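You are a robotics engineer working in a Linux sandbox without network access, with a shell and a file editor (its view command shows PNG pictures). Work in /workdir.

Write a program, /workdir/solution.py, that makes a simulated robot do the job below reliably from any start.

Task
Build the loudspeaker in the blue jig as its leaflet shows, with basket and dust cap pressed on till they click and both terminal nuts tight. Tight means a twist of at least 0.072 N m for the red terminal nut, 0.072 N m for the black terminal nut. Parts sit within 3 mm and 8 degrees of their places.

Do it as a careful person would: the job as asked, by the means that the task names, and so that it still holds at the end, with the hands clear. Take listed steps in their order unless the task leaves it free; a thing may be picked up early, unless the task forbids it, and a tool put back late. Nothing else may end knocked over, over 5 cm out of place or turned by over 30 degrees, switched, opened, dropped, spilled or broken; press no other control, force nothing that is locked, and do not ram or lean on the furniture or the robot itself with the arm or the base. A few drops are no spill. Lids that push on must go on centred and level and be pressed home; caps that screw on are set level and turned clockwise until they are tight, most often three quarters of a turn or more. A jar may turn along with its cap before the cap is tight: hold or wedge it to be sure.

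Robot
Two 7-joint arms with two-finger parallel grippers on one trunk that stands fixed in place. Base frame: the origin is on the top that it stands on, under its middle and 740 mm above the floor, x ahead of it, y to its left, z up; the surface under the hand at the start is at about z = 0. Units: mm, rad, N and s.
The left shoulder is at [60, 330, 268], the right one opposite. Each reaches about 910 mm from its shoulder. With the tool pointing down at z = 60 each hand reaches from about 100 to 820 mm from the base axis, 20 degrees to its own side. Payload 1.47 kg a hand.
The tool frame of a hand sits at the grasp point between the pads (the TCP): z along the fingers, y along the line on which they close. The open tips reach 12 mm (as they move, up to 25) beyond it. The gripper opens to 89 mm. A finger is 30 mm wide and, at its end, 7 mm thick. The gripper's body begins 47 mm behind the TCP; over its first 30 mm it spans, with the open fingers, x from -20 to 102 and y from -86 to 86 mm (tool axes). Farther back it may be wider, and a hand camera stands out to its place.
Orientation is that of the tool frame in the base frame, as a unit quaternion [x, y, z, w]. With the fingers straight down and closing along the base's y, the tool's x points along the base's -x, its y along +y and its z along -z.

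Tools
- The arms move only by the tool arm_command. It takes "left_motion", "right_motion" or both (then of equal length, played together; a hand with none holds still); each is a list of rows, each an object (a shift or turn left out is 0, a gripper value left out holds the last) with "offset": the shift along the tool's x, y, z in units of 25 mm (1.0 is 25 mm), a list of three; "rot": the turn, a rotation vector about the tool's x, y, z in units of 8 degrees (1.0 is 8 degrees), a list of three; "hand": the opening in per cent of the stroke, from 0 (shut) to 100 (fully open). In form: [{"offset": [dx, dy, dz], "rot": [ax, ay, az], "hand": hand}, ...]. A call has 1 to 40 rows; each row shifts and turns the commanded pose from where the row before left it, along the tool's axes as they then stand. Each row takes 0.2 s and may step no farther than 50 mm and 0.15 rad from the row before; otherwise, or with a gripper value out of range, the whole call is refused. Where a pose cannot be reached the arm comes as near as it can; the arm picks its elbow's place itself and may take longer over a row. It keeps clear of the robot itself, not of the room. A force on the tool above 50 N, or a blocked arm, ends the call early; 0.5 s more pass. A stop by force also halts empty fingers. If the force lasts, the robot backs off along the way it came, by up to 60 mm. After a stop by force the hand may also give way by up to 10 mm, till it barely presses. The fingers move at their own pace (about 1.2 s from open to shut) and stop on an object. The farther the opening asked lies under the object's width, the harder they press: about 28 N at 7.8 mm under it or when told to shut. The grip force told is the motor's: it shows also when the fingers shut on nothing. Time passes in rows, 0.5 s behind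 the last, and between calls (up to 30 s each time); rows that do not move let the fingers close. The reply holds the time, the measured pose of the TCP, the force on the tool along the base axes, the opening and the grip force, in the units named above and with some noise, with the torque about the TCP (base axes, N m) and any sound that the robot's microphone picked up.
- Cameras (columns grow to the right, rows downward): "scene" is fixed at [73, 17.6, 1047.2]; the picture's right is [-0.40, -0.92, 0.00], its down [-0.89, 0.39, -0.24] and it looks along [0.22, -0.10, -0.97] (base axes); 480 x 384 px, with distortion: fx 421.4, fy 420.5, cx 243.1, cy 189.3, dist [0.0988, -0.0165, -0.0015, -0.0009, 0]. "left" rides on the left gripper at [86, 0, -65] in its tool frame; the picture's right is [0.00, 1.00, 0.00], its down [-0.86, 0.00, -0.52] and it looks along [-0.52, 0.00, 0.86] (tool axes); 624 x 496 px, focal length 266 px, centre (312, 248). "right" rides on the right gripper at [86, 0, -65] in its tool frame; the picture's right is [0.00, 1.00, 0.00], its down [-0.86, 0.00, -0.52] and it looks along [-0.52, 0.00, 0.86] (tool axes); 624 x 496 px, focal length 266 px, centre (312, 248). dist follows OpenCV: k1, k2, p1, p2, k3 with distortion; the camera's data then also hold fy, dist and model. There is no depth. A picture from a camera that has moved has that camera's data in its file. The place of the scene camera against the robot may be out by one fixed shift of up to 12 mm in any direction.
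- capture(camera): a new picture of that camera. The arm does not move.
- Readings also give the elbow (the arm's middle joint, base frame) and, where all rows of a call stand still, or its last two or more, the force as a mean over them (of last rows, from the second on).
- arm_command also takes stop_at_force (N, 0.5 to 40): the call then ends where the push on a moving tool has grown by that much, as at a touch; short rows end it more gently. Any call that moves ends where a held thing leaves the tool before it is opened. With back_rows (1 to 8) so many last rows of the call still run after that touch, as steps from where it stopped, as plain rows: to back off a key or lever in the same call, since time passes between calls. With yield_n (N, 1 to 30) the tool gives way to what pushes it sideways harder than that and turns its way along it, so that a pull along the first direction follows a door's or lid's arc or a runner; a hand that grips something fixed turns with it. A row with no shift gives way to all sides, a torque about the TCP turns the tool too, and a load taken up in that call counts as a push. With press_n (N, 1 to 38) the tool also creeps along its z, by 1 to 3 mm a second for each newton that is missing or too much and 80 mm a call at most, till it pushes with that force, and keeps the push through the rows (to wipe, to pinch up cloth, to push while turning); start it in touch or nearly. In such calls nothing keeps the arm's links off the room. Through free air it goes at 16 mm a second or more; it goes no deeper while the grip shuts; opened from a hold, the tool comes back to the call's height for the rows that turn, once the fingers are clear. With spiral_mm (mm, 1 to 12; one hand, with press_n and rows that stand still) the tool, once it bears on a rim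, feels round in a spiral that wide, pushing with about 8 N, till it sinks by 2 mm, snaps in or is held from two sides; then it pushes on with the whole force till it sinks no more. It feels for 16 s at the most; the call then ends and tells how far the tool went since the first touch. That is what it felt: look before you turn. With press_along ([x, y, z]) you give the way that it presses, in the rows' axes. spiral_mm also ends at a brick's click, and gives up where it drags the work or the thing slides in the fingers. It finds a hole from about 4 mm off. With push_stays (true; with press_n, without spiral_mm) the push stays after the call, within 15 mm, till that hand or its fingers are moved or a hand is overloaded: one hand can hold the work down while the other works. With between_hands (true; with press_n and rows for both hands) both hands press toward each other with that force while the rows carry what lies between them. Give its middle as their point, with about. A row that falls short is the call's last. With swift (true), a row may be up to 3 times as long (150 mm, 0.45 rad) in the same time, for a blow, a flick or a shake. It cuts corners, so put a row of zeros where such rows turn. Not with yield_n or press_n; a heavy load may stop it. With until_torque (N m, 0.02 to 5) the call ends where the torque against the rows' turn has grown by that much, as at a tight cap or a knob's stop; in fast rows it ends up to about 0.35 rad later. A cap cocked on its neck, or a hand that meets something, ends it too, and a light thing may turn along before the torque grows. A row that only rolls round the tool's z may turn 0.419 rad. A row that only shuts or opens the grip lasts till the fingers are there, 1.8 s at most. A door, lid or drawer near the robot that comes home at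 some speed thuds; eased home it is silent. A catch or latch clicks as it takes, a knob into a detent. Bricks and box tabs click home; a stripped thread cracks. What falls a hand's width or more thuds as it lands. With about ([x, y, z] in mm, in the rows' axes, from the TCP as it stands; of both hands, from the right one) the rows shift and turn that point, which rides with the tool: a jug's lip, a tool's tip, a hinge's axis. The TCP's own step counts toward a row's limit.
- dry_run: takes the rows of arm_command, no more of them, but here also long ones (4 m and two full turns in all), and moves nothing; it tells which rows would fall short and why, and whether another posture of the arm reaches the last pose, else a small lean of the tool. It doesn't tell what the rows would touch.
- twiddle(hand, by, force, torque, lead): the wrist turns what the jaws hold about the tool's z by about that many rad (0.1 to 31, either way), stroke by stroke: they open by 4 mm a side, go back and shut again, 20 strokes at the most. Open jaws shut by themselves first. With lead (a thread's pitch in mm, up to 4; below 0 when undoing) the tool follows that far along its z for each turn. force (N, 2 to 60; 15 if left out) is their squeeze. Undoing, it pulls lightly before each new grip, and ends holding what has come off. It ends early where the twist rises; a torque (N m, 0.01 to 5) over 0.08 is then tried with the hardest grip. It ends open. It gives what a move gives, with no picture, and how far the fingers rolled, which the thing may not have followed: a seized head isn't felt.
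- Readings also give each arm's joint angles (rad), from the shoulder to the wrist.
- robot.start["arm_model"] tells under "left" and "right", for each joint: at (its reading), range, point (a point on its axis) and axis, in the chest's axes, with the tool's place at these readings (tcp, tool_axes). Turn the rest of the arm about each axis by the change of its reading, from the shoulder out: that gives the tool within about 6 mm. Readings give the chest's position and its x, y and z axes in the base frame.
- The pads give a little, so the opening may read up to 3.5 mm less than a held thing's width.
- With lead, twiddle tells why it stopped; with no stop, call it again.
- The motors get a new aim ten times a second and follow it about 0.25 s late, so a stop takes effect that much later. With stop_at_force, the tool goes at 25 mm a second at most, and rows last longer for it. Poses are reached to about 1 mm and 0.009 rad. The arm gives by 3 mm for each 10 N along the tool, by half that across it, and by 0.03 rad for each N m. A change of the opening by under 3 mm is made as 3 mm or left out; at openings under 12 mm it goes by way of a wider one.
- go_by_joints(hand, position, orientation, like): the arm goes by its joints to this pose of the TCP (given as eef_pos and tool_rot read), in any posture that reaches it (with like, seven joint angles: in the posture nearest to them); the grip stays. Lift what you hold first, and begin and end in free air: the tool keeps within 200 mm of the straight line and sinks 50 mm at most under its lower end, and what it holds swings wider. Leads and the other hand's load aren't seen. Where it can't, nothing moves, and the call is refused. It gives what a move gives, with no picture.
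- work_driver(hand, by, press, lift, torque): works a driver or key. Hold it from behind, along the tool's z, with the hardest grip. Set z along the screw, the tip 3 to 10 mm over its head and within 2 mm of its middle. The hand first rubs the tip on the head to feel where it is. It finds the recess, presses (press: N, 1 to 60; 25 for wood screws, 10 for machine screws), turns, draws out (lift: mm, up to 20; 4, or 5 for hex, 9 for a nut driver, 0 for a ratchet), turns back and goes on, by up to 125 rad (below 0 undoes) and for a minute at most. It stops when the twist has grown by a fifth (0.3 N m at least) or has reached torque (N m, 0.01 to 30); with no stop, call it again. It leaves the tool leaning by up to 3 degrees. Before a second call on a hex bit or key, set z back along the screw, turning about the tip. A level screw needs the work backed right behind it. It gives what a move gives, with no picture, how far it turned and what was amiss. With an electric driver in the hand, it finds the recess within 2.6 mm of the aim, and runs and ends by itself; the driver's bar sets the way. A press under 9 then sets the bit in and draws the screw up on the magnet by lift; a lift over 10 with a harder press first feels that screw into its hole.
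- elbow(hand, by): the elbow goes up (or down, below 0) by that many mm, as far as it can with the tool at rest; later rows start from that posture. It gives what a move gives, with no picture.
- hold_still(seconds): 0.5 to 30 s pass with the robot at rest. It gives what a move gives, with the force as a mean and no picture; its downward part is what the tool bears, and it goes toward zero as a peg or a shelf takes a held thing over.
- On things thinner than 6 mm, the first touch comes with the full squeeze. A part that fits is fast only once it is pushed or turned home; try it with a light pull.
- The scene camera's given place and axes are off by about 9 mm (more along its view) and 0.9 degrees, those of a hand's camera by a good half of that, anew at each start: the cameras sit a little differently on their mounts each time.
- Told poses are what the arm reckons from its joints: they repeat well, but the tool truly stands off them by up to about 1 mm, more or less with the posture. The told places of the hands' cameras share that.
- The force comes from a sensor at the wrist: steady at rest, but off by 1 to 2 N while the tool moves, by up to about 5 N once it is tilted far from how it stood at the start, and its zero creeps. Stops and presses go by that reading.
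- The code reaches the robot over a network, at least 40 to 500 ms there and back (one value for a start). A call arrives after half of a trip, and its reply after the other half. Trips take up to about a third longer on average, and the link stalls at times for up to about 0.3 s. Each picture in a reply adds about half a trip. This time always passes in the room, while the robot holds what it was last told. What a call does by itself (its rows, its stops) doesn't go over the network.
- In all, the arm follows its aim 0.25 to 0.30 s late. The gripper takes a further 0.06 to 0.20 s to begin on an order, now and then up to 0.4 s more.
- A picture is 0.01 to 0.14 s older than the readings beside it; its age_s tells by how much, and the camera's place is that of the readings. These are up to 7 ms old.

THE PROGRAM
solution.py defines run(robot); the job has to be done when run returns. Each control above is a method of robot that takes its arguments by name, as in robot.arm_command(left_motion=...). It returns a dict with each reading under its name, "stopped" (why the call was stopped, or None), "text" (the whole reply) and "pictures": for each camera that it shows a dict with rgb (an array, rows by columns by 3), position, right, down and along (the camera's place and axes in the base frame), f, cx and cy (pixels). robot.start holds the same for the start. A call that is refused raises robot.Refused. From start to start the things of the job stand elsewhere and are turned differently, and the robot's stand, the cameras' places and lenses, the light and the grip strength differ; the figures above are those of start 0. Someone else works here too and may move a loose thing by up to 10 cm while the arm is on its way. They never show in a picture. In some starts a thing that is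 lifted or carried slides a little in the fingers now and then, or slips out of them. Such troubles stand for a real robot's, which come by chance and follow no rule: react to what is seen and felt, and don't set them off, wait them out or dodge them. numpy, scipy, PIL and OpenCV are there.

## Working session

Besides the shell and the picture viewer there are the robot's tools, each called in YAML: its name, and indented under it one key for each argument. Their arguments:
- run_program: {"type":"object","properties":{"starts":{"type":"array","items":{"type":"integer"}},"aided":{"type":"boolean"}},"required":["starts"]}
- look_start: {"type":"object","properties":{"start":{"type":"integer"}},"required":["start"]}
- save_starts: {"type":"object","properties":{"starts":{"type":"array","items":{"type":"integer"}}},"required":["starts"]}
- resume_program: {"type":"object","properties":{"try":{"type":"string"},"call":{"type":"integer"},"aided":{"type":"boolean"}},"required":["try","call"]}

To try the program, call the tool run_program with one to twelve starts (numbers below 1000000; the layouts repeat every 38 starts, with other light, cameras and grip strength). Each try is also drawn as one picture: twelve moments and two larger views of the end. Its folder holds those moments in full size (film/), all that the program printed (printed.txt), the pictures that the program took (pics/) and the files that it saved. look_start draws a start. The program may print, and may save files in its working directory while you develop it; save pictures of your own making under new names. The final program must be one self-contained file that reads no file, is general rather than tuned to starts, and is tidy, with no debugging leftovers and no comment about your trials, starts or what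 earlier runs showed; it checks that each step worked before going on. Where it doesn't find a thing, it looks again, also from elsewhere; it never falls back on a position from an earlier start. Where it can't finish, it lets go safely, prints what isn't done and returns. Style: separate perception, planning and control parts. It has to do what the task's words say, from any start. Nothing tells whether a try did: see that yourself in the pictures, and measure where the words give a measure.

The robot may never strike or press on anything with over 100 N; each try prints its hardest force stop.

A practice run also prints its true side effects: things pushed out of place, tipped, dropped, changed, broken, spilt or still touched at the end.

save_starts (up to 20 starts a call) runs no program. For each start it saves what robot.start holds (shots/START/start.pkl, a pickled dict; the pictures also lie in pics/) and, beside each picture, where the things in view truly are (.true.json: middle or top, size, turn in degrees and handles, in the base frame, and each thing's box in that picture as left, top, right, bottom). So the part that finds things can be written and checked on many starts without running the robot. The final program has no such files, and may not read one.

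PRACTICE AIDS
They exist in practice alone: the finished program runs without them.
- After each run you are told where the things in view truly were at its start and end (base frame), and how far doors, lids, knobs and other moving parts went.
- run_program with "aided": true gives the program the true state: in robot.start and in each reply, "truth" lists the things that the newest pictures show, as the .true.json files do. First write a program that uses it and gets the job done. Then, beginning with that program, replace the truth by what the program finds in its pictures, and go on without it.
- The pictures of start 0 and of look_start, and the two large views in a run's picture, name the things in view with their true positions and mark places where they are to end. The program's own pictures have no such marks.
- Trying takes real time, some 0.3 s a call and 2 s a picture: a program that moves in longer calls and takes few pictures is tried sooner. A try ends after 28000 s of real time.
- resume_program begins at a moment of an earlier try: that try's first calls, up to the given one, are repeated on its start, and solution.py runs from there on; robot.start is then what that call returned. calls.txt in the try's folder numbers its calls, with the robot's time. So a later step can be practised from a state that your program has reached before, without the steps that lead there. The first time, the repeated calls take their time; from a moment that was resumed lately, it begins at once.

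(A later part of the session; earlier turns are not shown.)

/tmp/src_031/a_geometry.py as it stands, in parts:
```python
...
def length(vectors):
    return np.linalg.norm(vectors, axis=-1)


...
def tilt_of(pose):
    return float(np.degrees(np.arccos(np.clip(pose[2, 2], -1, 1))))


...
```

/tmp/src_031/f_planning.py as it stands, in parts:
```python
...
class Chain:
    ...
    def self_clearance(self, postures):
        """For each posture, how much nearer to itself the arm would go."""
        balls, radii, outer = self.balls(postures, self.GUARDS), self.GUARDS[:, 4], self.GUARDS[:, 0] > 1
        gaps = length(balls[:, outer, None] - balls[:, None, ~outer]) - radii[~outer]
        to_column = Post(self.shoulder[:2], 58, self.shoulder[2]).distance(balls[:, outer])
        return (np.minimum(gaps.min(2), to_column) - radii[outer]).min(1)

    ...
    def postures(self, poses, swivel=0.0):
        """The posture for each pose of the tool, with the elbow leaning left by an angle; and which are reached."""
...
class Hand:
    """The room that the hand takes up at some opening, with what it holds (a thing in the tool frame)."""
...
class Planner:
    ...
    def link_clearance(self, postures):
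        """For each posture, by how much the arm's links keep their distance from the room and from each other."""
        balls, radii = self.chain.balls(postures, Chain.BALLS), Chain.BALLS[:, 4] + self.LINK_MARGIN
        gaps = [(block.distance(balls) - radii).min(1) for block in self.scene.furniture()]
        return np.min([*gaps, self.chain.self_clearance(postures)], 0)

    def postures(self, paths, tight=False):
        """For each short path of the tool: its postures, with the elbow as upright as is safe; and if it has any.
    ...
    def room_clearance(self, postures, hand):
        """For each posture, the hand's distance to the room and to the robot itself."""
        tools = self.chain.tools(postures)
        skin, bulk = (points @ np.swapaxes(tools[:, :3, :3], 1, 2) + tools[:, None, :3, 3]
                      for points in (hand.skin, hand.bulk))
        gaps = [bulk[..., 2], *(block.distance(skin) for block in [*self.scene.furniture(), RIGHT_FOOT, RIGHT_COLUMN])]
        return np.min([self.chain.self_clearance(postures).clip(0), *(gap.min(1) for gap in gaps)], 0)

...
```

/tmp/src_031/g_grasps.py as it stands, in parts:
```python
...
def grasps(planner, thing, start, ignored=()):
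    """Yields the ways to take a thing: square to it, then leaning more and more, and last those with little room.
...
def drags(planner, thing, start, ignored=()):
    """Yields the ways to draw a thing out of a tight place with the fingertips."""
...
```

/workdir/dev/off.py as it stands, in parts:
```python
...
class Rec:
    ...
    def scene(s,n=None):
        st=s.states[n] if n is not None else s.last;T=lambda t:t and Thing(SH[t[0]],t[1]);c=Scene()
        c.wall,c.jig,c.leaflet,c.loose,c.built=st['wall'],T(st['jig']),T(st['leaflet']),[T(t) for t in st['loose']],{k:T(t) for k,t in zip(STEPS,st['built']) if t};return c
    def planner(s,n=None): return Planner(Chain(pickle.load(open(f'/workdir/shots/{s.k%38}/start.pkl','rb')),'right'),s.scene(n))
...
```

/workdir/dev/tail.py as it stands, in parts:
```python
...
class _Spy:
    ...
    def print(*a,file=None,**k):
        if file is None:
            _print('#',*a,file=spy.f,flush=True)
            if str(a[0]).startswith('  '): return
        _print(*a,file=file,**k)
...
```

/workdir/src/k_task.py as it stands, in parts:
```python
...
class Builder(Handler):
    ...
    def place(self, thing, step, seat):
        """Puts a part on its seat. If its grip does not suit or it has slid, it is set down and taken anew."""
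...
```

run_program:
  starts: [83,92,93,94,96,97,98,99,100,101]

```text
start 83: the program ran to its end; ended at 1511 s after 848 calls; force stops 0; side effects: none; picture: runs/034_start83/film.png
truly, at the start (base frame, mm): pole plate middle [244.0, -74.0, 11.0], turned -89.0 degrees; copper ring middle [227.0, -142.0, 3.0], turned -74.0 degrees; ring magnet middle [263.0, 134.0, 6.0], turned -148.0 degrees; top plate middle [94.0, -234.0, 6.0], turned 48.0 degrees; red terminal collar middle [174.0, -428.0, 4.0], turned 73.0 degrees; black terminal collar middle [431.0, -112.0, 4.0], turned 64.0 degrees; yellow spider middle [165.0, -361.0, 4.0], turned -87.0 degrees; speaker cone middle [314.0, -352.0, 24.0], turned 79.0 degrees; gasket segment middle [433.0, -318.0, 5.0], turned 61.0 degrees; gasket segment middle [203.0, -264.0, 5.0], turned -75.0 degrees; gasket segment middle [48.0, -463.0, 5.0], turned -24.0 degrees; gasket segment middle [351.0, -368.0, 5.0], turned -123.0 degrees; speaker basket middle [413.0, 40.0, 29.0], turned -92.0 degrees; red terminal nut middle [340.0, -81.0, 6.0], turned -70.0 degrees; black terminal nut middle [409.0, -227.0, 6.0], turned -127.0 degrees; dust cap middle [149.0, -68.0, 7.0], turned 96.0 degrees
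truly, at the end (base frame, mm): pole plate middle [335.0, -185.0, 17.0], turned -71.0 degrees; copper ring middle [336.0, -185.0, 17.0], turned -55.0 degrees; ring magnet middle [335.0, -186.0, 17.0], turned 151.0 degrees; red terminal collar middle [258.0, -166.0, 71.0], turned -46.0 degrees; black terminal collar middle [257.0, -202.0, 71.0], turned -41.0 degrees; speaker cone middle [335.0, -186.0, 47.0], turned 113.0 degrees; gasket segment middle [336.0, -136.0, 73.0], turned -1.0 degrees; gasket segment middle [285.0, -185.0, 73.0], turned 89.0 degrees; gasket segment middle [48.0, -463.0, 5.0], turned -24.0 degrees; gasket segment middle [351.0, -368.0, 5.0], turned -123.0 degrees; speaker basket middle [322.0, -186.0, 57.0], turned -91.0 degrees; red terminal nut middle [257.0, -166.0, 81.0], turned -119.0 degrees; black terminal nut middle [257.0, -202.0, 81.0], turned 163.0 degrees; dust cap middle [335.0, -186.0, 66.0], turned 50.0 degrees; loudspeaker leaflet middle [589.0, -185.0, 133.0], turned -90.0 degrees; two-way speaker leaflet middle [588.0, 540.0, 133.0], turned -90.0 degrees
Trouble: stopped in row 3 (right hand): the force on the tool changed by as much as was asked.
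Trouble: there is no clear way for the arm.
Trouble: there is no clear way for the arm.
Drawing the gasket segment into the open.
Trouble: there is no clear way for the arm.
Drawing the gasket segment into the open.
Trouble: there is no clear way for the arm.
Drawing the gasket segment into the open.
Trouble: there is no clear way for the arm.
Drawing the gasket segment into the open.
Trouble: there is no clear way for the arm.
Drawing the gasket segment into the open.
Trouble: there is no clear way for the arm.
Drawing the gasket segment into the open.
Trouble: there is no clear way for the arm.
Drawing the gasket segment into the open.
Trouble: there is no clear way for the arm.
Drawing the gasket segment into the open.
Trouble: there is no clear way for the arm.
Drawing the gasket segment into the open.
Trouble: there is no clear way for the arm.
Trouble: there is no way to take the gasket segment.
Giving up: too many tries failed.
Not done: gasket segment, gasket segment
cpu 283

start 92: the program ran to its end; ended at 1882 s after 908 calls; force stops 0; side effects: none; picture: runs/034_start92/film.png
truly, at the start (base frame, mm): pole plate middle [485.0, -144.0, 11.0], turned -102.0 degrees; copper ring middle [174.0, -259.0, 3.0], turned 103.0 degrees; ring magnet middle [212.0, -53.0, 6.0], turned 124.0 degrees; top plate middle [304.0, -103.0, 6.0], turned 102.0 degrees; red terminal collar middle [318.0, -571.0, 4.0], turned 1.0 degrees; black terminal collar middle [507.0, -334.0, 4.0], turned -103.0 degrees; yellow spider middle [171.0, -166.0, 4.0], turned -2.0 degrees; speaker cone middle [197.0, -473.0, 24.0], turned -142.0 degrees; gasket segment middle [319.0, -505.0, 5.0], turned 61.0 degrees; gasket segment middle [447.0, -377.0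, 5.0], turned 81.0 degrees; gasket segment middle [333.0, -376.0, 5.0], turned 64.0 degrees; gasket segment middle [42.0, -413.0, 5.0], turned -174.0 degrees; speaker basket middle [443.0, 8.0, 29.0], turned 162.0 degrees; red terminal nut middle [470.0, -220.0, 6.0], turned 26.0 degrees; black terminal nut middle [179.0, -333.0, 6.0], turned 52.0 degrees; dust cap middle [384.0, -142.0, 7.0], turned -63.0 degrees
truly, at the end (base frame, mm): pole plate middle [385.0, -235.0, 17.0], turned 169.0 degrees; ring magnet middle [386.0, -236.0, 17.0], turned 64.0 degrees; top plate middle [386.0, -236.0, 26.0], turned 71.0 degrees; black terminal collar middle [308.0, -253.0, 71.0], turned -62.0 degrees; speaker cone middle [386.0, -236.0, 47.0], turned 146.0 degrees; gasket segment middle [435.0, -236.0, 73.0], turned -90.0 degrees; gasket segment middle [337.0, -236.0, 73.0], turned 90.0 degrees; gasket segment middle [386.0, -186.0, 73.0], turned -1.0 degrees; gasket segment middle [42.0, -413.0, 5.0], turned -174.0 degrees; speaker basket middle [373.0, -236.0, 57.0], turned -91.0 degrees; red terminal nut middle [308.0, -217.0, 81.0], turned 126.0 degrees; black terminal nut middle [308.0, -253.0, 81.0], turned 14.0 degrees; dust cap middle [386.0, -236.0, 66.0], turned -49.0 degrees; two-way speaker leaflet middle [639.0, 490.0, 133.0], turned -90.0 degrees; loudspeaker leaflet middle [649.0, -308.0, 133.0], turned -90.0 degrees; cone stand middle [490.0, -480.0, 12.0], turned -90.0 degrees
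Trouble: stopped in row 5 (right hand): the held thing left the tool.
The red nut has slid in the fingers.
The cone has slid in the fingers.
The gasket segment has slid in the fingers.
Trouble: there is no way to take the gasket segment.
Trouble: there is no way to take the gasket segment.
Trouble: there is no way to take the gasket segment.
Trouble: there is no way to take the gasket segment.
Trouble: there is no way to take the gasket segment.
Trouble: there is no way to take the gasket segment.
Trouble: there is no way to take the gasket segment.
Trouble: there is no way to take the gasket segment.
Trouble: there is no way to take the gasket segment.
Trouble: there is no way to take the gasket segment.
Trouble: there is no way to take the gasket segment.
Trouble: there is no way to take the gasket segment.
Trouble: there is no way to take the gasket segment.
Giving up: too many tries failed.
Not done: gasket segment
cpu 792

start 93: the program ran to its end; ended at 1584 s after 805 calls; force stops 0; side effects: none; picture: runs/034_start93/film.png
truly, at the start (base frame, mm): pole plate middle [146.0, -30.0, 11.0], turned 148.0 degrees; copper ring middle [270.0, 68.0, 3.0], turned -55.0 degrees; ring magnet middle [264.0, 231.0, 6.0], turned 74.0 degrees; top plate middle [226.0, -155.0, 6.0], turned 45.0 degrees; red terminal collar middle [234.0, -269.0, 4.0], turned -67.0 degrees; black terminal collar middle [428.0, -444.0, 4.0], turned 148.0 degrees; yellow spider middle [451.0, -44.0, 4.0], turned -126.0 degrees; speaker cone middle [278.0, -434.0, 24.0], turned -105.0 degrees; gasket segment middle [148.0, -243.0, 5.0], turned -137.0 degrees; gasket segment middle [373.0, -258.0, 5.0], turned -51.0 degrees; gasket segment middle [182.0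, -342.0, 5.0], turned -146.0 degrees; speaker basket middle [388.0, 91.0, 29.0], turned 95.0 degrees; red terminal nut middle [312.0, -327.0, 6.0], turned 16.0 degrees; black terminal nut middle [283.0, -259.0, 6.0], turned -35.0 degrees; dust cap middle [452.0, -235.0, 7.0], turned 67.0 degrees; cone stand middle [490.0, -380.0, 12.0], turned -90.0 degrees
truly, at the end (base frame, mm): yellow spider middle [386.0, -136.0, 44.0], turned 173.0 degrees; speaker cone middle [386.0, -136.0, 47.0], turned 15.0 degrees; gasket segment middle [387.0, -86.0, 73.0], turned -1.0 degrees; gasket segment middle [336.0, -135.0, 73.0], turned 89.0 degrees; gasket segment middle [436.0, -136.0, 73.0], turned -91.0 degrees; gasket segment middle [386.0, -186.0, 73.0], turned 179.0 degrees; speaker basket middle [373.0, -136.0, 57.0], turned -91.0 degrees; red terminal nut middle [308.0, -116.0, 81.0], turned 30.0 degrees; black terminal nut middle [308.0, -152.0, 81.0], turned -10.0 degrees; dust cap middle [386.0, -136.0, 68.0], turned 81.0 degrees; loudspeaker leaflet middle [634.0, -116.0, 133.0], turned -92.0 degrees; two-way speaker leaflet middle [639.0, 590.0, 133.0], turned -90.0 degrees; cone stand middle [490.0, -380.0, 12.0], turned -90.0 degrees; damping block middle [490.0, 400.0, 15.0], turned -90.0 degrees; port tube middle [510.0, 330.0, 24.0], turned -90.0 degrees; dome tweeter middle [430.0, 315.0, 14.0], turned -90.0 degrees
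The loudspeaker is built.
cpu 95

start 94: the program ran to its end; ended at 1333 s after 797 calls; force stops 0; side effects: none; picture: runs/034_start94/film.png
truly, at the start (base frame, mm): pole plate middle [167.0, 25.0, 11.0], turned -144.0 degrees; copper ring middle [100.0, -170.0, 3.0], turned 75.0 degrees; ring magnet middle [301.0, 82.0, 6.0], turned 124.0 degrees; top plate middle [392.0, -56.0, 6.0], turned 114.0 degrees; red terminal collar middle [460.0, -349.0, 4.0], turned 14.0 degrees; black terminal collar middle [558.0, -487.0, 4.0], turned -44.0 degrees; yellow spider middle [417.0, -152.0, 4.0], turned 83.0 degrees; speaker cone middle [324.0, -391.0, 24.0], turned 167.0 degrees; gasket segment middle [270.0, -540.0, 5.0], turned -37.0 degrees; gasket segment middle [181.0, -207.0, 5.0], turned 62.0 degrees; gasket segment middle [212.0, -361.0, 5.0], turned -119.0 degrees; gasket segment middle [412.0, -524.0, 5.0], turned 92.0 degrees; speaker basket middle [500.0, 93.0, 29.0], turned 103.0 degrees; red terminal nut middle [319.0, -142.0, 6.0], turned 153.0 degrees; black terminal nut middle [208.0, -87.0, 6.0], turned -21.0 degrees; dust cap middle [506.0, -206.0, 7.0], turned 108.0 degrees
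truly, at the end (base frame, mm): ring magnet middle [385.0, -236.0, 17.0], turned 81.0 degrees; top plate middle [385.0, -236.0, 26.0], turned 83.0 degrees; red terminal collar middle [307.0, -216.0, 71.0], turned -33.0 degrees; black terminal collar middle [307.0, -252.0, 71.0], turned -48.0 degrees; yellow spider middle [385.0, -236.0, 44.0], turned 82.0 degrees; speaker cone middle [385.0, -236.0, 47.0], turned -163.0 degrees; gasket segment middle [385.0, -285.0, 73.0], turned 180.0 degrees; gasket segment middle [335.0, -235.0, 73.0], turned 89.0 degrees; gasket segment middle [435.0, -236.0, 73.0], turned -90.0 degrees; gasket segment middle [385.0, -185.0, 73.0], turned 0.0 degrees; speaker basket middle [372.0, -235.0, 57.0], turned -91.0 degrees; red terminal nut middle [307.0, -216.0, 81.0], turned 159.0 degrees; black terminal nut middle [307.0, -252.0, 81.0], turned -61.0 degrees; dust cap middle [386.0, -236.0, 68.0], turned 62.0 degrees; loudspeaker leaflet middle [639.0, -235.0, 133.0], turned -90.0 degrees; two-way speaker leaflet middle [639.0, 490.0, 133.0], turned -90.0 degrees
Trouble: the basket does not sit right.
The loudspeaker is built.
cpu 92

start 96: the program ran to its end; ended at 1737 s after 882 calls; force stops 0; side effects: none; picture: runs/034_start96/film.png
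truly, at the start (base frame, mm): pole plate middle [427.0, 238.0, 11.0], turned -88.0 degrees; copper ring middle [342.0, -231.0, 3.0], turned 24.0 degrees; ring magnet middle [247.0, 163.0, 6.0], turned 42.0 degrees; top plate middle [247.0, -37.0, 6.0], turned -21.0 degrees; red terminal collar middle [266.0, -105.0, 4.0], turned -25.0 degrees; black terminal collar middle [158.0, -379.0, 4.0], turned 16.0 degrees; yellow spider middle [492.0, -260.0, 4.0], turned -59.0 degrees; speaker cone middle [451.0, -137.0, 24.0], turned 26.0 degrees; gasket segment middle [246.0, -447.0, 5.0], turned 161.0 degrees; gasket segment middle [331.0, -306.0, 5.0], turned -61.0 degrees; gasket segment middle [240.0, -337.0, 5.0], turned 27.0 degrees; gasket segment middle [346.0, -424.0, 5.0], turned -109.0 degrees; speaker basket middle [393.0, 71.0, 29.0], turned -99.0 degrees; black terminal nut middle [510.0, -11.0, 6.0], turned 39.0 degrees; dust cap middle [343.0, -41.0, 7.0], turned -138.0 degrees; cone stand middle [490.0, -380.0, 12.0], turned -90.0 degrees
truly, at the end (base frame, mm): pole plate middle [385.0, -135.0, 17.0], turned -27.0 degrees; copper ring middle [385.0, -135.0, 17.0], turned -49.0 degrees; ring magnet middle [384.0, -136.0, 17.0], turned 0.0 degrees; top plate middle [384.0, -136.0, 26.0], turned -38.0 degrees; red terminal collar middle [306.0, -116.0, 71.0], turned -106.0 degrees; yellow spider middle [384.0, -136.0, 44.0], turned -46.0 degrees; speaker cone middle [384.0, -135.0, 47.0], turned 44.0 degrees; gasket segment middle [334.0, -136.0, 73.0], turned 89.0 degrees; gasket segment middle [384.0, -185.0, 73.0], turned 179.0 degrees; gasket segment middle [434.0, -137.0, 73.0], turned -91.0 degrees; gasket segment middle [385.0, -86.0,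 73.0], turned -1.0 degrees; speaker basket middle [371.0, -136.0, 57.0], turned -91.0 degrees; red terminal nut middle [307.0, -116.0, 81.0], turned 162.0 degrees; black terminal nut middle [306.0, -152.0, 81.0], turned -57.0 degrees; dust cap middle [384.0, -135.0, 66.0], turned -123.0 degrees; loudspeaker leaflet middle [648.0, -68.0, 133.0], turned -90.0 degrees
Moving the cone out of the way.
Trouble: stopped (right hand): the held thing left the tool.
Drawing the pole plate into the open.
Trouble: stopped in row 6 (right hand): the held thing left the tool.
Trouble: stopped in row 4 (right hand): the held thing left the tool.
The loudspeaker is built.
cpu 117

start 97: the program ran to its end; ended at 1538 s after 802 calls; force stops 0; side effects: none; picture: runs/034_start97/film.png
truly, at the start (base frame, mm): pole plate middle [179.0, -192.0, 11.0], turned 34.0 degrees; copper ring middle [311.0, -322.0, 3.0], turned 9.0 degrees; ring magnet middle [297.0, -22.0, 6.0], turned -114.0 degrees; top plate middle [373.0, 76.0, 6.0], turned 114.0 degrees; red terminal collar middle [368.0, -328.0, 4.0], turned 5.0 degrees; black terminal collar middle [270.0, -122.0, 4.0], turned -50.0 degrees; yellow spider middle [443.0, -393.0, 4.0], turned 101.0 degrees; speaker cone middle [395.0, -222.0, 30.0], turned -90.0 degrees; gasket segment middle [336.0, -459.0, 5.0], turned -79.0 degrees; gasket segment middle [506.0, -291.0, 5.0], turned 74.0 degrees; gasket segment middle [204.0, -404.0, 5.0], turned -60.0 degrees; speaker basket middle [536.0, 77.0, 29.0], turned -167.0 degrees; red terminal nut middle [255.0, -308.0, 6.0], turned 106.0 degrees; black terminal nut middle [207.0, -312.0, 6.0], turned -84.0 degrees; dust cap middle [191.0, -506.0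, 7.0], turned -15.0 degrees; cone stand middle [490.0, -480.0, 12.0], turned -90.0 degrees
truly, at the end (base frame, mm): pole plate middle [385.0, -235.0, 17.0], turned 77.0 degrees; copper ring middle [386.0, -235.0, 17.0], turned 21.0 degrees; ring magnet middle [385.0, -236.0, 17.0], turned -161.0 degrees; top plate middle [386.0, -236.0, 26.0], turned 68.0 degrees; red terminal collar middle [308.0, -216.0, 71.0], turned 15.0 degrees; yellow spider middle [386.0, -236.0, 44.0], turned 130.0 degrees; speaker cone middle [386.0, -236.0, 47.0], turned -81.0 degrees; gasket segment middle [336.0, -236.0, 73.0], turned 89.0 degrees; gasket segment middle [436.0, -237.0, 73.0], turned -91.0 degrees; gasket segment middle [385.0, -286.0, 73.0], turned 180.0 degrees; gasket segment middle [386.0, -186.0, 73.0], turned -1.0 degrees; speaker basket middle [373.0, -236.0, 57.0], turned -91.0 degrees; red terminal nut middle [308.0, -216.0, 81.0], turned 139.0 degrees; black terminal nut middle [307.0, -252.0, 81.0], turned -164.0 degrees; dust cap middle [386.0, -236.0, 66.0], turned 89.0 degrees; loudspeaker leaflet middle [648.0, -252.0, 133.0], turned -90.0 degrees
Moving the cone out of the way.
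The loudspeaker is built.
cpu 102

start 98: the program ran to its end; ended at 1226 s after 634 calls; force stops 0; side effects: none; picture: runs/034_start98/film.png
truly, at the start (base frame, mm): pole plate middle [78.0, -150.0, 11.0], turned 47.0 degrees; copper ring middle [248.0, -151.0, 3.0], turned -119.0 degrees; ring magnet middle [172.0, -40.0, 6.0], turned -113.0 degrees; top plate middle [334.0, -129.0, 6.0], turned 77.0 degrees; red terminal collar middle [132.0, -485.0, 4.0], turned 130.0 degrees; black terminal collar middle [251.0, -551.0, 4.0], turned 43.0 degrees; yellow spider middle [248.0, -289.0, 4.0], turned 93.0 degrees; speaker cone middle [366.0, -426.0, 24.0], turned -160.0 degrees; gasket segment middle [413.0, -311.0, 5.0], turned 7.0 degrees; gasket segment middle [226.0, -381.0, 5.0], turned 83.0 degrees; gasket segment middle [485.0, -237.0, 5.0], turned -39.0 degrees; gasket segment middle [164.0, -317.0, 5.0], turned 77.0 degrees; speaker basket middle [420.0, 23.0, 29.0], turned -28.0 degrees; red terminal nut middle [268.0, -34.0, 6.0], turned 11.0 degrees; black terminal nut middle [96.0, -403.0, 6.0], turned -39.0 degrees; dust cap middle [612.0, -524.0, 7.0], turned -172.0 degrees
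truly, at the end (base frame, mm): pole plate middle [385.0, -235.0, 17.0], turned -145.0 degrees; copper ring middle [385.0, -235.0, 17.0], turned -146.0 degrees; ring magnet middle [386.0, -236.0, 17.0], turned -141.0 degrees; top plate middle [386.0, -236.0, 26.0], turned 62.0 degrees; red terminal collar middle [308.0, -217.0, 71.0], turned -91.0 degrees; black terminal collar middle [308.0, -253.0, 71.0], turned 75.0 degrees; yellow spider middle [248.0, -289.0, 4.0], turned 93.0 degrees; speaker cone middle [366.0, -426.0, 24.0], turned -160.0 degrees; gasket segment middle [413.0, -311.0, 5.0], turned 7.0 degrees; gasket segment middle [226.0, -381.0, 5.0], turned 83.0 degrees; gasket segment middle [485.0, -237.0, 5.0], turned -39.0 degrees; gasket segment middle [164.0, -317.0, 5.0], turned 77.0 degrees; speaker basket middle [373.0, -236.0, 57.0], turned -91.0 degrees; red terminal nut middle [308.0, -217.0, 81.0], turned 28.0 degrees; black terminal nut middle [96.0, -403.0, 6.0], turned -39.0 degrees; dust cap middle [612.0, -524.0, 7.0], turned -172.0 degrees
Trouble: the hand fell short.
Trouble: there is no way to take the black nut.
Trouble: the hand fell short.
Trouble: there is no way to take the black nut.
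Trouble: the hand fell short.
Trouble: there is no way to take the black nut.
Trouble: the hand fell short.
Trouble: there is no way to take the black nut.
Trouble: the hand fell short.
Trouble: there is no way to take the black nut.
Trouble: the hand fell short.
Trouble: there is no way to take the black nut.
Giving up: too many tries failed.
Not done: black nut, spider, cone, dust cap, gasket segment, gasket segment, gasket segment, gasket segment
cpu 307

start 99: the program ran to its end; ended at 1355 s after 795 calls; force stops 0; side effects: none; picture: runs/034_start99/film.png
truly, at the start (base frame, mm): pole plate middle [104.0, -127.0, 11.0], turned 77.0 degrees; copper ring middle [171.0, -137.0, 3.0], turned -24.0 degrees; ring magnet middle [156.0, -218.0, 6.0], turned -8.0 degrees; top plate middle [226.0, 128.0, 6.0], turned 174.0 degrees; red terminal collar middle [212.0, -551.0, 4.0], turned 150.0 degrees; black terminal collar middle [308.0, -535.0, 4.0], turned 111.0 degrees; yellow spider middle [179.0, -415.0, 4.0], turned 84.0 degrees; speaker cone middle [451.0, -188.0, 24.0], turned -169.0 degrees; gasket segment middle [262.0, -397.0, 5.0], turned -77.0 degrees; gasket segment middle [443.0, -349.0, 5.0], turned -160.0 degrees; gasket segment middle [236.0, -284.0, 5.0], turned -66.0 degrees; gasket segment middle [452.0, -415.0, 5.0], turned 0.0 degrees; speaker basket middle [421.0, 29.0, 29.0], turned -109.0 degrees; red terminal nut middle [335.0, -342.0, 6.0], turned 50.0 degrees; dust cap middle [246.0, -187.0, 7.0], turned 67.0 degrees; cone stand middle [490.0, -480.0, 12.0], turned -90.0 degrees
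truly, at the end (base frame, mm): top plate middle [384.0, -236.0, 26.0], turned 112.0 degrees; speaker cone middle [384.0, -236.0, 47.0], turned 179.0 degrees; gasket segment middle [435.0, -236.0, 73.0], turned -90.0 degrees; gasket segment middle [383.0, -286.0, 73.0], turned 179.0 degrees; gasket segment middle [385.0, -186.0, 73.0], turned -1.0 degrees; gasket segment middle [335.0, -236.0, 73.0], turned 89.0 degrees; speaker basket middle [371.0, -236.0, 57.0], turned -91.0 degrees; red terminal nut middle [307.0, -217.0, 81.0], turned 28.0 degrees; black terminal nut middle [306.0, -253.0, 81.0], turned 122.0 degrees; dust cap middle [385.0, -236.0, 68.0], turned 36.0 degrees; loudspeaker leaflet middle [639.0, -235.0, 133.0], turned -90.0 degrees; two-way speaker leaflet middle [639.0, 490.0, 133.0], turned -90.0 degrees; cone stand middle [490.0, -480.0, 12.0], turned -90.0 degrees; open speaker cabinet middle [360.0, 490.0, 49.0], turned -90.0 degrees; damping block middle [490.0, 370.0, 15.0], turned -90.0 degrees; square woofer middle [375.0, 340.0, 28.0], turned -90.0 degrees
Moving the cone out of the way.
The loudspeaker is built.
cpu 93

start 100: the program ran to its end; ended at 1473 s after 599 calls; force stops 0; side effects: none; picture: runs/034_start100/film.png
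truly, at the start (base frame, mm): pole plate middle [332.0, -44.0, 11.0], turned -60.0 degrees; copper ring middle [232.0, 61.0, 3.0], turned -136.0 degrees; top plate middle [261.0, -349.0, 6.0], turned 122.0 degrees; red terminal collar middle [425.0, -271.0, 4.0], turned 50.0 degrees; black terminal collar middle [316.0, -280.0, 4.0], turned -118.0 degrees; yellow spider middle [159.0, -177.0, 4.0], turned 135.0 degrees; speaker cone middle [372.0, -473.0, 25.0], turned -65.0 degrees; gasket segment middle [168.0, -248.0, 5.0], turned -1.0 degrees; gasket segment middle [56.0, -244.0, 5.0], turned 176.0 degrees; gasket segment middle [457.0, -200.0, 5.0], turned 96.0 degrees; speaker basket middle [435.0, 133.0, 29.0], turned -65.0 degrees; red terminal nut middle [255.0, -73.0, 6.0], turned 27.0 degrees; black terminal nut middle [270.0, -423.0, 6.0], turned 74.0 degrees; dust cap middle [435.0, -55.0, 7.0], turned -1.0 degrees; cone stand middle [440.0, -430.0, 12.0], turned -90.0 degrees; loudspeaker leaflet middle [589.0, -185.0, 133.0], turned -90.0 degrees
truly, at the end (base frame, mm): pole plate middle [335.0, -185.0, 17.0], turned -88.0 degrees; ring magnet middle [335.0, -186.0, 17.0], turned -110.0 degrees; top plate middle [335.0, -187.0, 26.0], turned -65.0 degrees; red terminal collar middle [258.0, -166.0, 71.0], turned 6.0 degrees; black terminal collar middle [257.0, -202.0, 71.0], turned -107.0 degrees; yellow spider middle [334.0, -187.0, 44.0], turned -137.0 degrees; speaker cone middle [372.0, -473.0, 25.0], turned -65.0 degrees; gasket segment middle [88.0, -433.0, 5.0], turned 23.0 degrees; gasket segment middle [168.0, -248.0, 5.0], turned -1.0 degrees; gasket segment middle [56.0, -244.0, 5.0], turned 176.0 degrees; gasket segment middle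 [457.0, -200.0, 5.0], turned 96.0 degrees; speaker basket middle [322.0, -186.0, 57.0], turned -92.0 degrees; red terminal nut middle [257.0, -166.0, 81.0], turned 15.0 degrees; black terminal nut middle [256.0, -202.0, 81.0], turned 63.0 degrees; dust cap middle [435.0, -55.0, 7.0], turned -1.0 degrees; loudspeaker leaflet middle [589.0, -185.0, 133.0], turned -90.0 degrees
Trouble: there is no way to take the cone.
Trouble: there is no way to take the cone.
Trouble: there is no way to take the cone.
Trouble: there is no way to take the cone.
Trouble: there is no way to take the cone.
Trouble: there is no way to take the cone.
Trouble: there is no way to take the cone.
Trouble: there is no way to take the cone.
Trouble: there is no way to take the cone.
Trouble: there is no way to take the cone.
Trouble: there is no way to take the cone.
Trouble: there is no way to take the cone.
Giving up: too many tries failed.
Not done: cone, dust cap, gasket segment, gasket segment, gasket segment, gasket segment
cpu 672

start 101: the program ran to its end; ended at 1403 s after 796 calls; force stops 0; side effects: none; picture: runs/034_start101/film.png
truly, at the start (base frame, mm): pole plate middle [313.0, -297.0, 11.0], turned -5.0 degrees; copper ring middle [202.0, -213.0, 3.0], turned -145.0 degrees; ring magnet middle [397.0, -73.0, 6.0], turned 148.0 degrees; top plate middle [187.0, -382.0, 6.0], turned 171.0 degrees; red terminal collar middle [210.0, -660.0, 4.0], turned -47.0 degrees; black terminal collar middle [504.0, -448.0, 4.0], turned -135.0 degrees; yellow spider middle [161.0, -495.0, 4.0], turned -30.0 degrees; speaker cone middle [384.0, -436.0, 31.0], turned -23.0 degrees; gasket segment middle [296.0, -651.0, 5.0], turned -103.0 degrees; gasket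 segment middle [290.0, -555.0, 5.0], turned -129.0 degrees; gasket segment middle [384.0, -688.0, 5.0], turned -102.0 degrees; gasket segment middle [96.0, -628.0, 5.0], turned 109.0 degrees; speaker basket middle [451.0, -210.0, 29.0], turned -101.0 degrees; red terminal nut middle [304.0, -772.0, 6.0], turned 86.0 degrees; black terminal nut middle [211.0, -591.0, 6.0], turned 1.0 degrees; dust cap middle [397.0, -323.0, 7.0], turned -12.0 degrees
truly, at the end (base frame, mm): pole plate middle [385.0, -436.0, 17.0], turned -21.0 degrees; ring magnet middle [385.0, -436.0, 17.0], turned 102.0 degrees; black terminal collar middle [307.0, -452.0, 71.0], turned -60.0 degrees; speaker cone middle [385.0, -436.0, 47.0], turned -146.0 degrees; gasket segment middle [385.0, -486.0, 73.0], turned 180.0 degrees; gasket segment middle [386.0, -386.0, 73.0], turned -1.0 degrees; gasket segment middle [336.0, -436.0, 73.0], turned 90.0 degrees; gasket segment middle [435.0, -437.0, 73.0], turned -91.0 degrees; speaker basket middle [372.0, -436.0, 57.0], turned -91.0 degrees; red terminal nut middle [308.0, -416.0, 81.0], turned -177.0 degrees; black terminal nut middle [307.0, -452.0, 81.0], turned 96.0 degrees; dust cap middle [385.0, -436.0, 66.0], turned -42.0 degrees; loudspeaker leaflet middle [651.0, -409.0, 133.0], turned -91.0 degrees; cone stand middle [490.0, -680.0, 12.0], turned -90.0 degrees; speaker baffle middle [360.0, 465.0, 26.0], turned -90.0 degrees; two-way speaker leaflet middle [639.0, 290.0, 133.0], turned -90.0 degrees
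Moving the cone out of the way.
Trouble: the fingers missed the black nut.
The loudspeaker is built.
cpu 99
```

```bash
cd /workdir; cat dev/tight.py; cat /tmp/a.py; sed -n '/^CAMERA_MOUNT/,$p' src/b_*.py; grep -n "^RIGHT_\|^MAST\|^LEFT_ARM" -A1 src/*.py | cut -c1-200; grep -n -m2 -B9 -A3 "fell short" runs/034_start98/log.txt | cut -c1-420 | tail -14
```

```text
exec(open('/workdir/dev/off.py').read())
q=np.array([-1.007,-0.581,0.627,2.297,0.335,1.346,2.601])
def cases():
    for k,p in [(0,(362,-466)),(9,(144,-499)),(10,(345,-773)),(16,(318,-571)),(28,(618,-374)),(31,(401,-467)),(31,(2,-74)),(33,(344,-576)),(5,(208,-431))]:
        sc,pl=layout(k);sc.wall+=2;yield k,sc,pl,min(sc.loose,key=lambda t:length(t.place[:2]-p))
    r=Rec('022_start7');pl=r.planner();yield 7,pl.scene,pl,min(pl.scene.loose,key=lambda t:length(t.place[:2]-(48,-463)))
    V,cam,th,sc=loadc('/workdir/runs/011_start24');sc,pl=layout(24);yield 24,sc,pl,min(th,key=lambda t:length(t.place[:2]-RIGHT_COLUMN.at))
exec(open('/workdir/dev/tight.py').read())
def more():
    for d,p in (('025_start50',(72,-426)),('025_start50',(190,-338))):
        r=Rec(d);pl=r.planner(100);yield d,pl.scene,pl,min(pl.scene.loose,key=lambda t:length(t.place[:2]-p))
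    sc,pl=layout(19);sc.loose=[t for t in sc.loose if t.shape is not TOP_PLATE]+[Thing(TOP_PLATE,shift(68,-194))];yield 19,sc,pl,sc.loose[-1]
for k,sc,pl,t in itertools.chain(cases(),more()):
    if t.shape.round: t.pose=shift(*t.place)
    I=[o for o in sc.loose if o.shape is CONE and k in(10,24)];t0=time.time();g=next(grasps(pl,t,q,I),None)
    t1=time.time();d=next(drags(pl,t,q,I),None)
    print(k,t.shape,t.place.round(),g and (g.lean,g.width,pl.room_clearance(pl.postures([g.path])[0][0],Hand(g.opening)).min().round(1)),round(t1-t0),round(time.time()-t1),*(((d.path[-2]-d.pose)[:2,3].round(),(carry(d.pose,(0,0,24))-t.place).round(),d.pose[:3,2],round(d.merit,1),pl.room_clearance(pl.postures([d.path])[0][0],Hand(0)).min().round(1)) if d else ()))
CAMERA_MOUNT = shift(86, 0, -65) @ turn(y=-31.15) @ turn(z=90)


def along_arc(degrees):
    """The pose that slides a gasket segment along itself."""
    return shift(-GASKET_RADIUS) @ turn(z=degrees) @ shift(GASKET_RADIUS)


def tool_pose(place, yaw, pitch=0.0):
    """Fingers down, with the camera on the side that the yaw points to. Pitch lowers that side."""
    return shift(*place) @ turn(z=yaw) @ turn(y=pitch) @ turn(x=180)


def tip_reach(opening):
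    """How far the fingertips stand beyond the TCP. They swing on links of 55 mm."""
    return np.sqrt(55.0 ** 2 - (opening / 2 - 9) ** 2) - 29.9


def finger_boxes(opening):
    """Pad, rib, pivot and knuckle of each finger, in the tool frame."""
    tips = [turn(z=side) @ shift(0, opening / 2, tip_reach(opening)) for side in (0, 180)]
    corners = [((-15.5, 0, -38), (15.5, 7, 0)), ((-10, 7, -38), (10, 13, -6)),
               ((-14, 0, -55), (14, 24, -35)), ((-9, 10, -85), (9, 55 - opening / 7, -50))]
    return [Box('black', low, high, tip) for low, high in corners for tip in tips]


def hand_boxes(opening):
    """The fingers, the gripper's body and the camera, in the tool frame."""
    return finger_boxes(opening) + [Box('white', (-34, -54, -150), (34, 54, -47)),
                                    Box('black', (-58, -18, -125), (-30, 18, -80)),
                                    Box('black', (-14, -14, -30), (14, 14, 0), CAMERA_MOUNT)]


src/b_models.py:259:RIGHT_FOOT, RIGHT_COLUMN = Post((60, -330), 64, 14), Post((60, -330), 49, 320)
src/b_models.py:260:LEFT_ARM_PARKED = [Post((60, 330), 64, 600), Box('white', (-60, 190, 470), (520, 560, 750)),
src/b_models.py-261-                   Box('white', (370, 380, 380), (600, 600, 750))]
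src/b_models.py:262:MAST = [Post((0, 0), 50, 50), Post((0, 0), 40, 95), Box('black', (-90, -28, 90), (85, 28, 130)),
src/b_models.py-263-        Box('black', (-32, -22, 0), (22, 22, 900), shift(-24, 0, 117) @ turn(y=-7))]
--
627-492 capture 91
628-493 go_by_joints {'hand': 'right', 'position': [172.49, -403.59, 152.44], 'like': [-0.6, -0.82, 0.23, 2.89, 0.01, 1.46, -0.34]} -> 859.7 [172.3, -403.4, 151.9] [-0.6, 0.9, -0.1] [-0.12, -0.06, 0.03] 34.0 0.1 [-0.579, -0.82, 0.195, 2.894, -0.005, 1.463, -0.333] []
629-494 go_by_joints {'hand': 'right', 'position': [137.96, -445.79, 117.86], 'like': [-1.32, -0.63, 0.46, 2.88, 0.16, 1.35, -0.3]} -> 861.3 [138.4, -446.4, 118.0] [-0.5, 0.6, 0.3] [-0.09, -0.07, -0.01] 34.0 0.1 [-1.297, -0.613, 0.422, 2.873, 0.138, 1.349, -0.288] []
630-495 arm_command {'right_motion': (1, {})} -> 862.0 [138.2, -446.1, 118.0] [-0.5, 0.7, 0.2] [-0.09, -0.07, 0.0] 34.0 0.1 [-1.293, -0.614, 0.422, 2.873, 0.136, 1.349, -0.288] ["right joints allow a turn about the tool's z of: [2.967, -4.189]"]
631-496 capture 92
632-#   either way [0.   0.47 0.97] [180.     1.79   0.96]
633-#   locate black nut [ 0.1 -0.2  0.2  0.   0.   0. ] [  96.8 -403.1    0.5] 0.97
634-497 arm_command {'right_motion': (4, {'offset': [0.0, -0.003, 0.994], 'rot': [0.0, 0.0, 0.0]}), 'stop_at_force': 5.0} -> 865.6 [114.4, -421.4, 57.3] [-0.6, 0.4, 0.2] [-0.06, -0.08, -0.03] 34.0 0.0 [-1.262, -0.553, 0.44, 3.054, 0.168, 1.115, -0.274] ["right hand out of reach, approached as far as the arm can: row 3 (row 3: the arm would meet the robot's body; short by 5.0 mm and 0.0 rad)", "right joints allow a tu
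635-498 arm_command {'right_motion': (2, {'offset': [0.008, 0.005, 0.6], 'rot': [0.001, 0.015, 0.018]}), 'stop_at_force': 5.0} -> 866.4 [114.3, -421.3, 56.1] [-0.8, 0.5, 0.3] [-0.08, -0.12, -0.04] 34.0 0.1 [-1.262, -0.548, 0.44, 3.056, 0.168, 1.108, -0.272] ["right hand out of reach, approached as far as the arm can: row 1 (row 1: the arm would meet the robot's body; short by 14.0 mm and 0.0 rad)", "right joints allo
636:# Trouble: the hand fell short.
637-499 arm_command {'right_motion': (5, {'offset': [-0.004, 0.002, -0.561], 'rot': [0.0, 0.0, 0.0]})} -> 868.0 [137.1, -445.2, 117.4] [-0.9, 0.7, -0.1] [-0.07, -0.1, -0.03] 34.0 0.0 [-1.29, -0.625, 0.415, 2.882, 0.14, 1.349, -0.284] ["right joints allow a turn about the tool's z of: [2.967, -4.189]"]
638-500 arm_command {'right_motion': (1, {'offset': [0.0, 0.0, 0.0], 'rot': [0.0, 0.0, 0.0]})} -> 868.8 [137.1, -445.2, 117.2] [-0.8, 0.6, 0.0] [-0.07, -0.09, -0.03] 34.0 0.1 [-1.29, -0.625, 0.417, 2.882, 0.138, 1.347, -0.284] ["right joints allow a turn about the tool's z of: [2.967, -4.189]"]
639-501 arm_command {'right_motion': (1, {'hand': 100.0})} -> 870.3 [137.1, -445.2, 117.1] [-0.9, 0.4, -0.1] [-0.05, -0.09, -0.05] 88.7 0.1 [-1.29, -0.625, 0.417, 2.882, 0.138, 1.347, -0.284] ["right joints allow a turn about the tool's z of: [2.967, -4.189]"]
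```

```bash
cd /workdir && ./pr 034_start83 170 | sed -n '/--- gasket/,$p' | grep -v -e "^basket" -e "^grip" -e "^load" | head -48; grep -h REFUSED runs/034_*/log.txt | grep -v "^#" | sed 's/.*} //' | cut -c1-200 | sed 's/[0-9.]\+/N/g' | sort | uniq -c
```

```text
--- gasket segment 1108.0 656
found gasket segment [357 -372 0] 0 0.74
locate gasket segment [-0.4 -0.2 0 0 0 -0.2] [210.1 -262.7 0] 0.75
down gasket segment lean 16 77.8 78.4 False [0.2 -0.3 0.1 0.2 0.1 0.2]
aside [188 -102 21.] 0 [0 0 0]
locate gasket segment [-0.1 0.8 -0.2 0 0 0.2] [185.9 -93.7 -0.2] 0.87
down gasket segment lean 0 10.5 10.0 True [0 -0.3 -0.2 -0.1 0.1 -0.2]
seat [-0.1 0.2 0.1 0.1 0 0.1] [-0.8 -0.7 0.3] False False
built gasket segment [-0.3 0.1 0.3 0.8 0.4 -0.1] 0.77 True
--- gasket segment 1235.3 734
locate gasket segment [0.4 -0.3 -0.5 0 0 -0.1] [428.8 -315.6 -0.5] 0.63
down gasket segment lean 0 10.5 12.0 True [-0.3 -0.1 -0.3 -0.1 0.2 0.1]
seat [-0.3 -0.1 0 0.2 -0.1 0.1] [-0.5 -0.4 -0.1] False False
built gasket segment [1 0.6 1.3 3.7 -0.3 0.2] 0.74 True
--- gasket segment 1267.0 759
Trouble: there is no clear way for the arm.
--- gasket segment 1277.9 766
Trouble: there is no clear way for the arm.
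--- gasket segment 1285.9 772
Drawing the gasket segment into the open.
Trouble: there is no clear way for the arm.
--- gasket segment 1299.6 779
Drawing the gasket segment into the open.
Trouble: there is no clear way for the arm.
--- gasket segment 1313.1 786
Drawing the gasket segment into the open.
Trouble: there is no clear way for the arm.
--- gasket segment 1326.7 793
Drawing the gasket segment into the open.
Trouble: there is no clear way for the arm.
--- gasket segment 1340.2 800
Drawing the gasket segment into the open.
Trouble: there is no clear way for the arm.
--- gasket segment 1357.6 807
Drawing the gasket segment into the open.
Trouble: there is no clear way for the arm.
--- gasket segment 1383.5 814
Drawing the gasket segment into the open.
Trouble: there is no clear way for the arm.
--- gasket segment 1409.8 821
Drawing the gasket segment into the open.
Trouble: there is no clear way for the arm.
--- gasket segment 1436.8 828
Drawing the gasket segment into the open.
Trouble: there is no clear way for the arm.
--- gasket segment 1464.2 835
locate gasket segment [-0.1 0.1 -0.2] [52 -458.2 -0.2] 0.78
Trouble: there is no way to take the gasket segment.
      3 it found no way there; nothing moved
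```

```bash
cd /workdir && nproc && ls dev && cat > dev/near.py <<'E'
exec(open('/workdir/dev/off.py').read())
def case(d,p,n=None):
    r=Rec(d);pl=r.planner(n);return d,pl,min(pl.scene.loose,key=lambda t:length(t.place[:2]-p)),(r.states[n] if n else r.last)['q']
C=[('034_start83',(48,-463)),('034_start83',(351,-368)),('034_start92',(42,-413)),('034_start98',(96,-403)),('034_start100',(372,-473)),('034_start100',(88,-433)),('034_start100',(56,-244))]
E
cat > /tmp/g.py <<'E'
exec(open('/workdir/dev/near.py').read())
for c in C:
    d,pl,t,q=case(*c);print(d,t.shape,t.place.round(),round(tilt_of(t.pose)),'wall',round(pl.scene.wall))
    def info(w):
        P=pl.postures([w.path],True)[0][0];return (pl.chain.self_clearance(P).min().round(1),pl.link_clearance(P).min().round(1),pl.room_clearance(P,Hand(w.opening)).min().round(1))
    G=list(grasps(pl,t,q));S={}
    for g in G: S.setdefault((g.lean,g.width),[]).append(info(g))
    for k,v in S.items(): print('  ',k,len(v),np.array(v[0]),np.array(max(v,key=min)))
    D=list(itertools.islice(drags(pl,t,q),40))
    if D: print('   drags',len(D),np.array(info(D[0])),np.array(max(map(info,D),key=min)))
print(pl.chain.low,pl.chain.high)
E
time python3 /tmp/g.py
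```

```text
2
arc.py
ba.py
cal.pkl
cal0.pkl
cal0r.pkl
dims.py
e1.py
e2.py
e3.py
e4.py
e5.py
e6.py
e7.py
ed.py
fake.py
jigs.pkl
meas.py
null.py
off.py
selfd.py
selffit.py
selffit2.py
selfx.npy
t1.py
t2.py
t3.py
t4.py
t5.py
t6.py
t7.py
t8.py
tail.py
tight.py
truth.py
x1.py
x2.py
x3.py
x4.py
xlib.py
034_start83 gasket segment [  52. -458.   -0.] 0 wall -544
   (29, 10.5) 6 [17.6  1.9 14.4] [14.6  2.5 14.6]
   (38, 10.5) 4 [31.5 -5.7  9. ] [30.2 -5.1  9.5]
   drags 21 [21.7 -6.6  2.4] [3.9 3.9 3.3]
034_start83 gasket segment [ 357. -372.    0.] 0 wall -544
   (0, 10.5) 10 [62.6 62.6 38.6] [62.6 62.6 38.6]
   (0, 77.8) 6 [54.7 54.7 41.1] [54.7 54.7 41.1]
   (8, 10.5) 26 [59.9 55.6 35.7] [59.9 55.6 35.7]
   (8, 77.8) 16 [48.  48.  39.9] [48.  48.  39.9]
   (16, 10.5) 22 [61.7 28.6 30. ] [92.8 70.1 34.9]
   (16, 77.8) 10 [104.3  40.5  38.9] [104.3  40.5  38.9]
   (25, 10.5) 14 [116.7  80.1  33.1] [116.7  80.1  33.1]
   (25, 77.8) 4 [137.2  13.7  33. ] [134.7  15.9  33. ]
   (34, 10.5) 8 [144.   92.5  23.2] [144.   92.5  30.5]
   (34, 77.8) 2 [176.2  10.6  34. ] [176.2  10.6  34. ]
   (42, 10.5) 8 [161.4  95.5  27.6] [161.4  95.5  27.6]
   (50, 10.5) 4 [176.6  69.   24.2] [176.6  69.   24.2]
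   (12, 10.5) 36 [60.7 46.9 35.4] [60.7 46.9 35.4]
   (12, 77.8) 24 [90.4 50.5 39.5] [90.4 50.5 39.5]
   (20, 10.5) 40 [62.3 15.8 28.2] [99.5 71.9 34.2]
   (20, 77.8) 14 [117.8  30.5  38.1] [115.1  32.1  38.1]
   (29, 10.5) 12 [127.9  84.9  32. ] [127.9  84.9  32. ]
   (29, 77.8) 3 [166.5  26.2  35.7] [163.6  28.1  35.7]
   (38, 10.5) 8 [154.2 100.3  15.1] [154.2 100.4  29.1]
   (38, 77.8) 2 [183.5  -2.6  32.2] [180.   -0.5  32.4]
   (46, 10.5) 4 [169.6  81.7  26. ] [169.6  81.7  26. ]
   drags 40 [112.1  56.5  31.6] [54.3 54.3 37.7]
034_start92 gasket segment [  43. -418.   -0.] 0 wall -592
034_start98 black nut [  97. -403.    0.] 0 wall -592
   (29, 20.5) 1 [-5.4 -5.4  0. ] [-5.4 -5.4  0. ]
034_start100 cone stand [ 441. -430.    0.] 0 wall -489Traceback (most recent call last):
  File "/tmp/g.py", line 6, in <module>
    G=list(grasps(pl,t,q));S={}
  File "<string>", line 1552, in grasps
KeyError: cone stand

real	1m21.756s
user	1m21.614s
sys	0m0.208s
```

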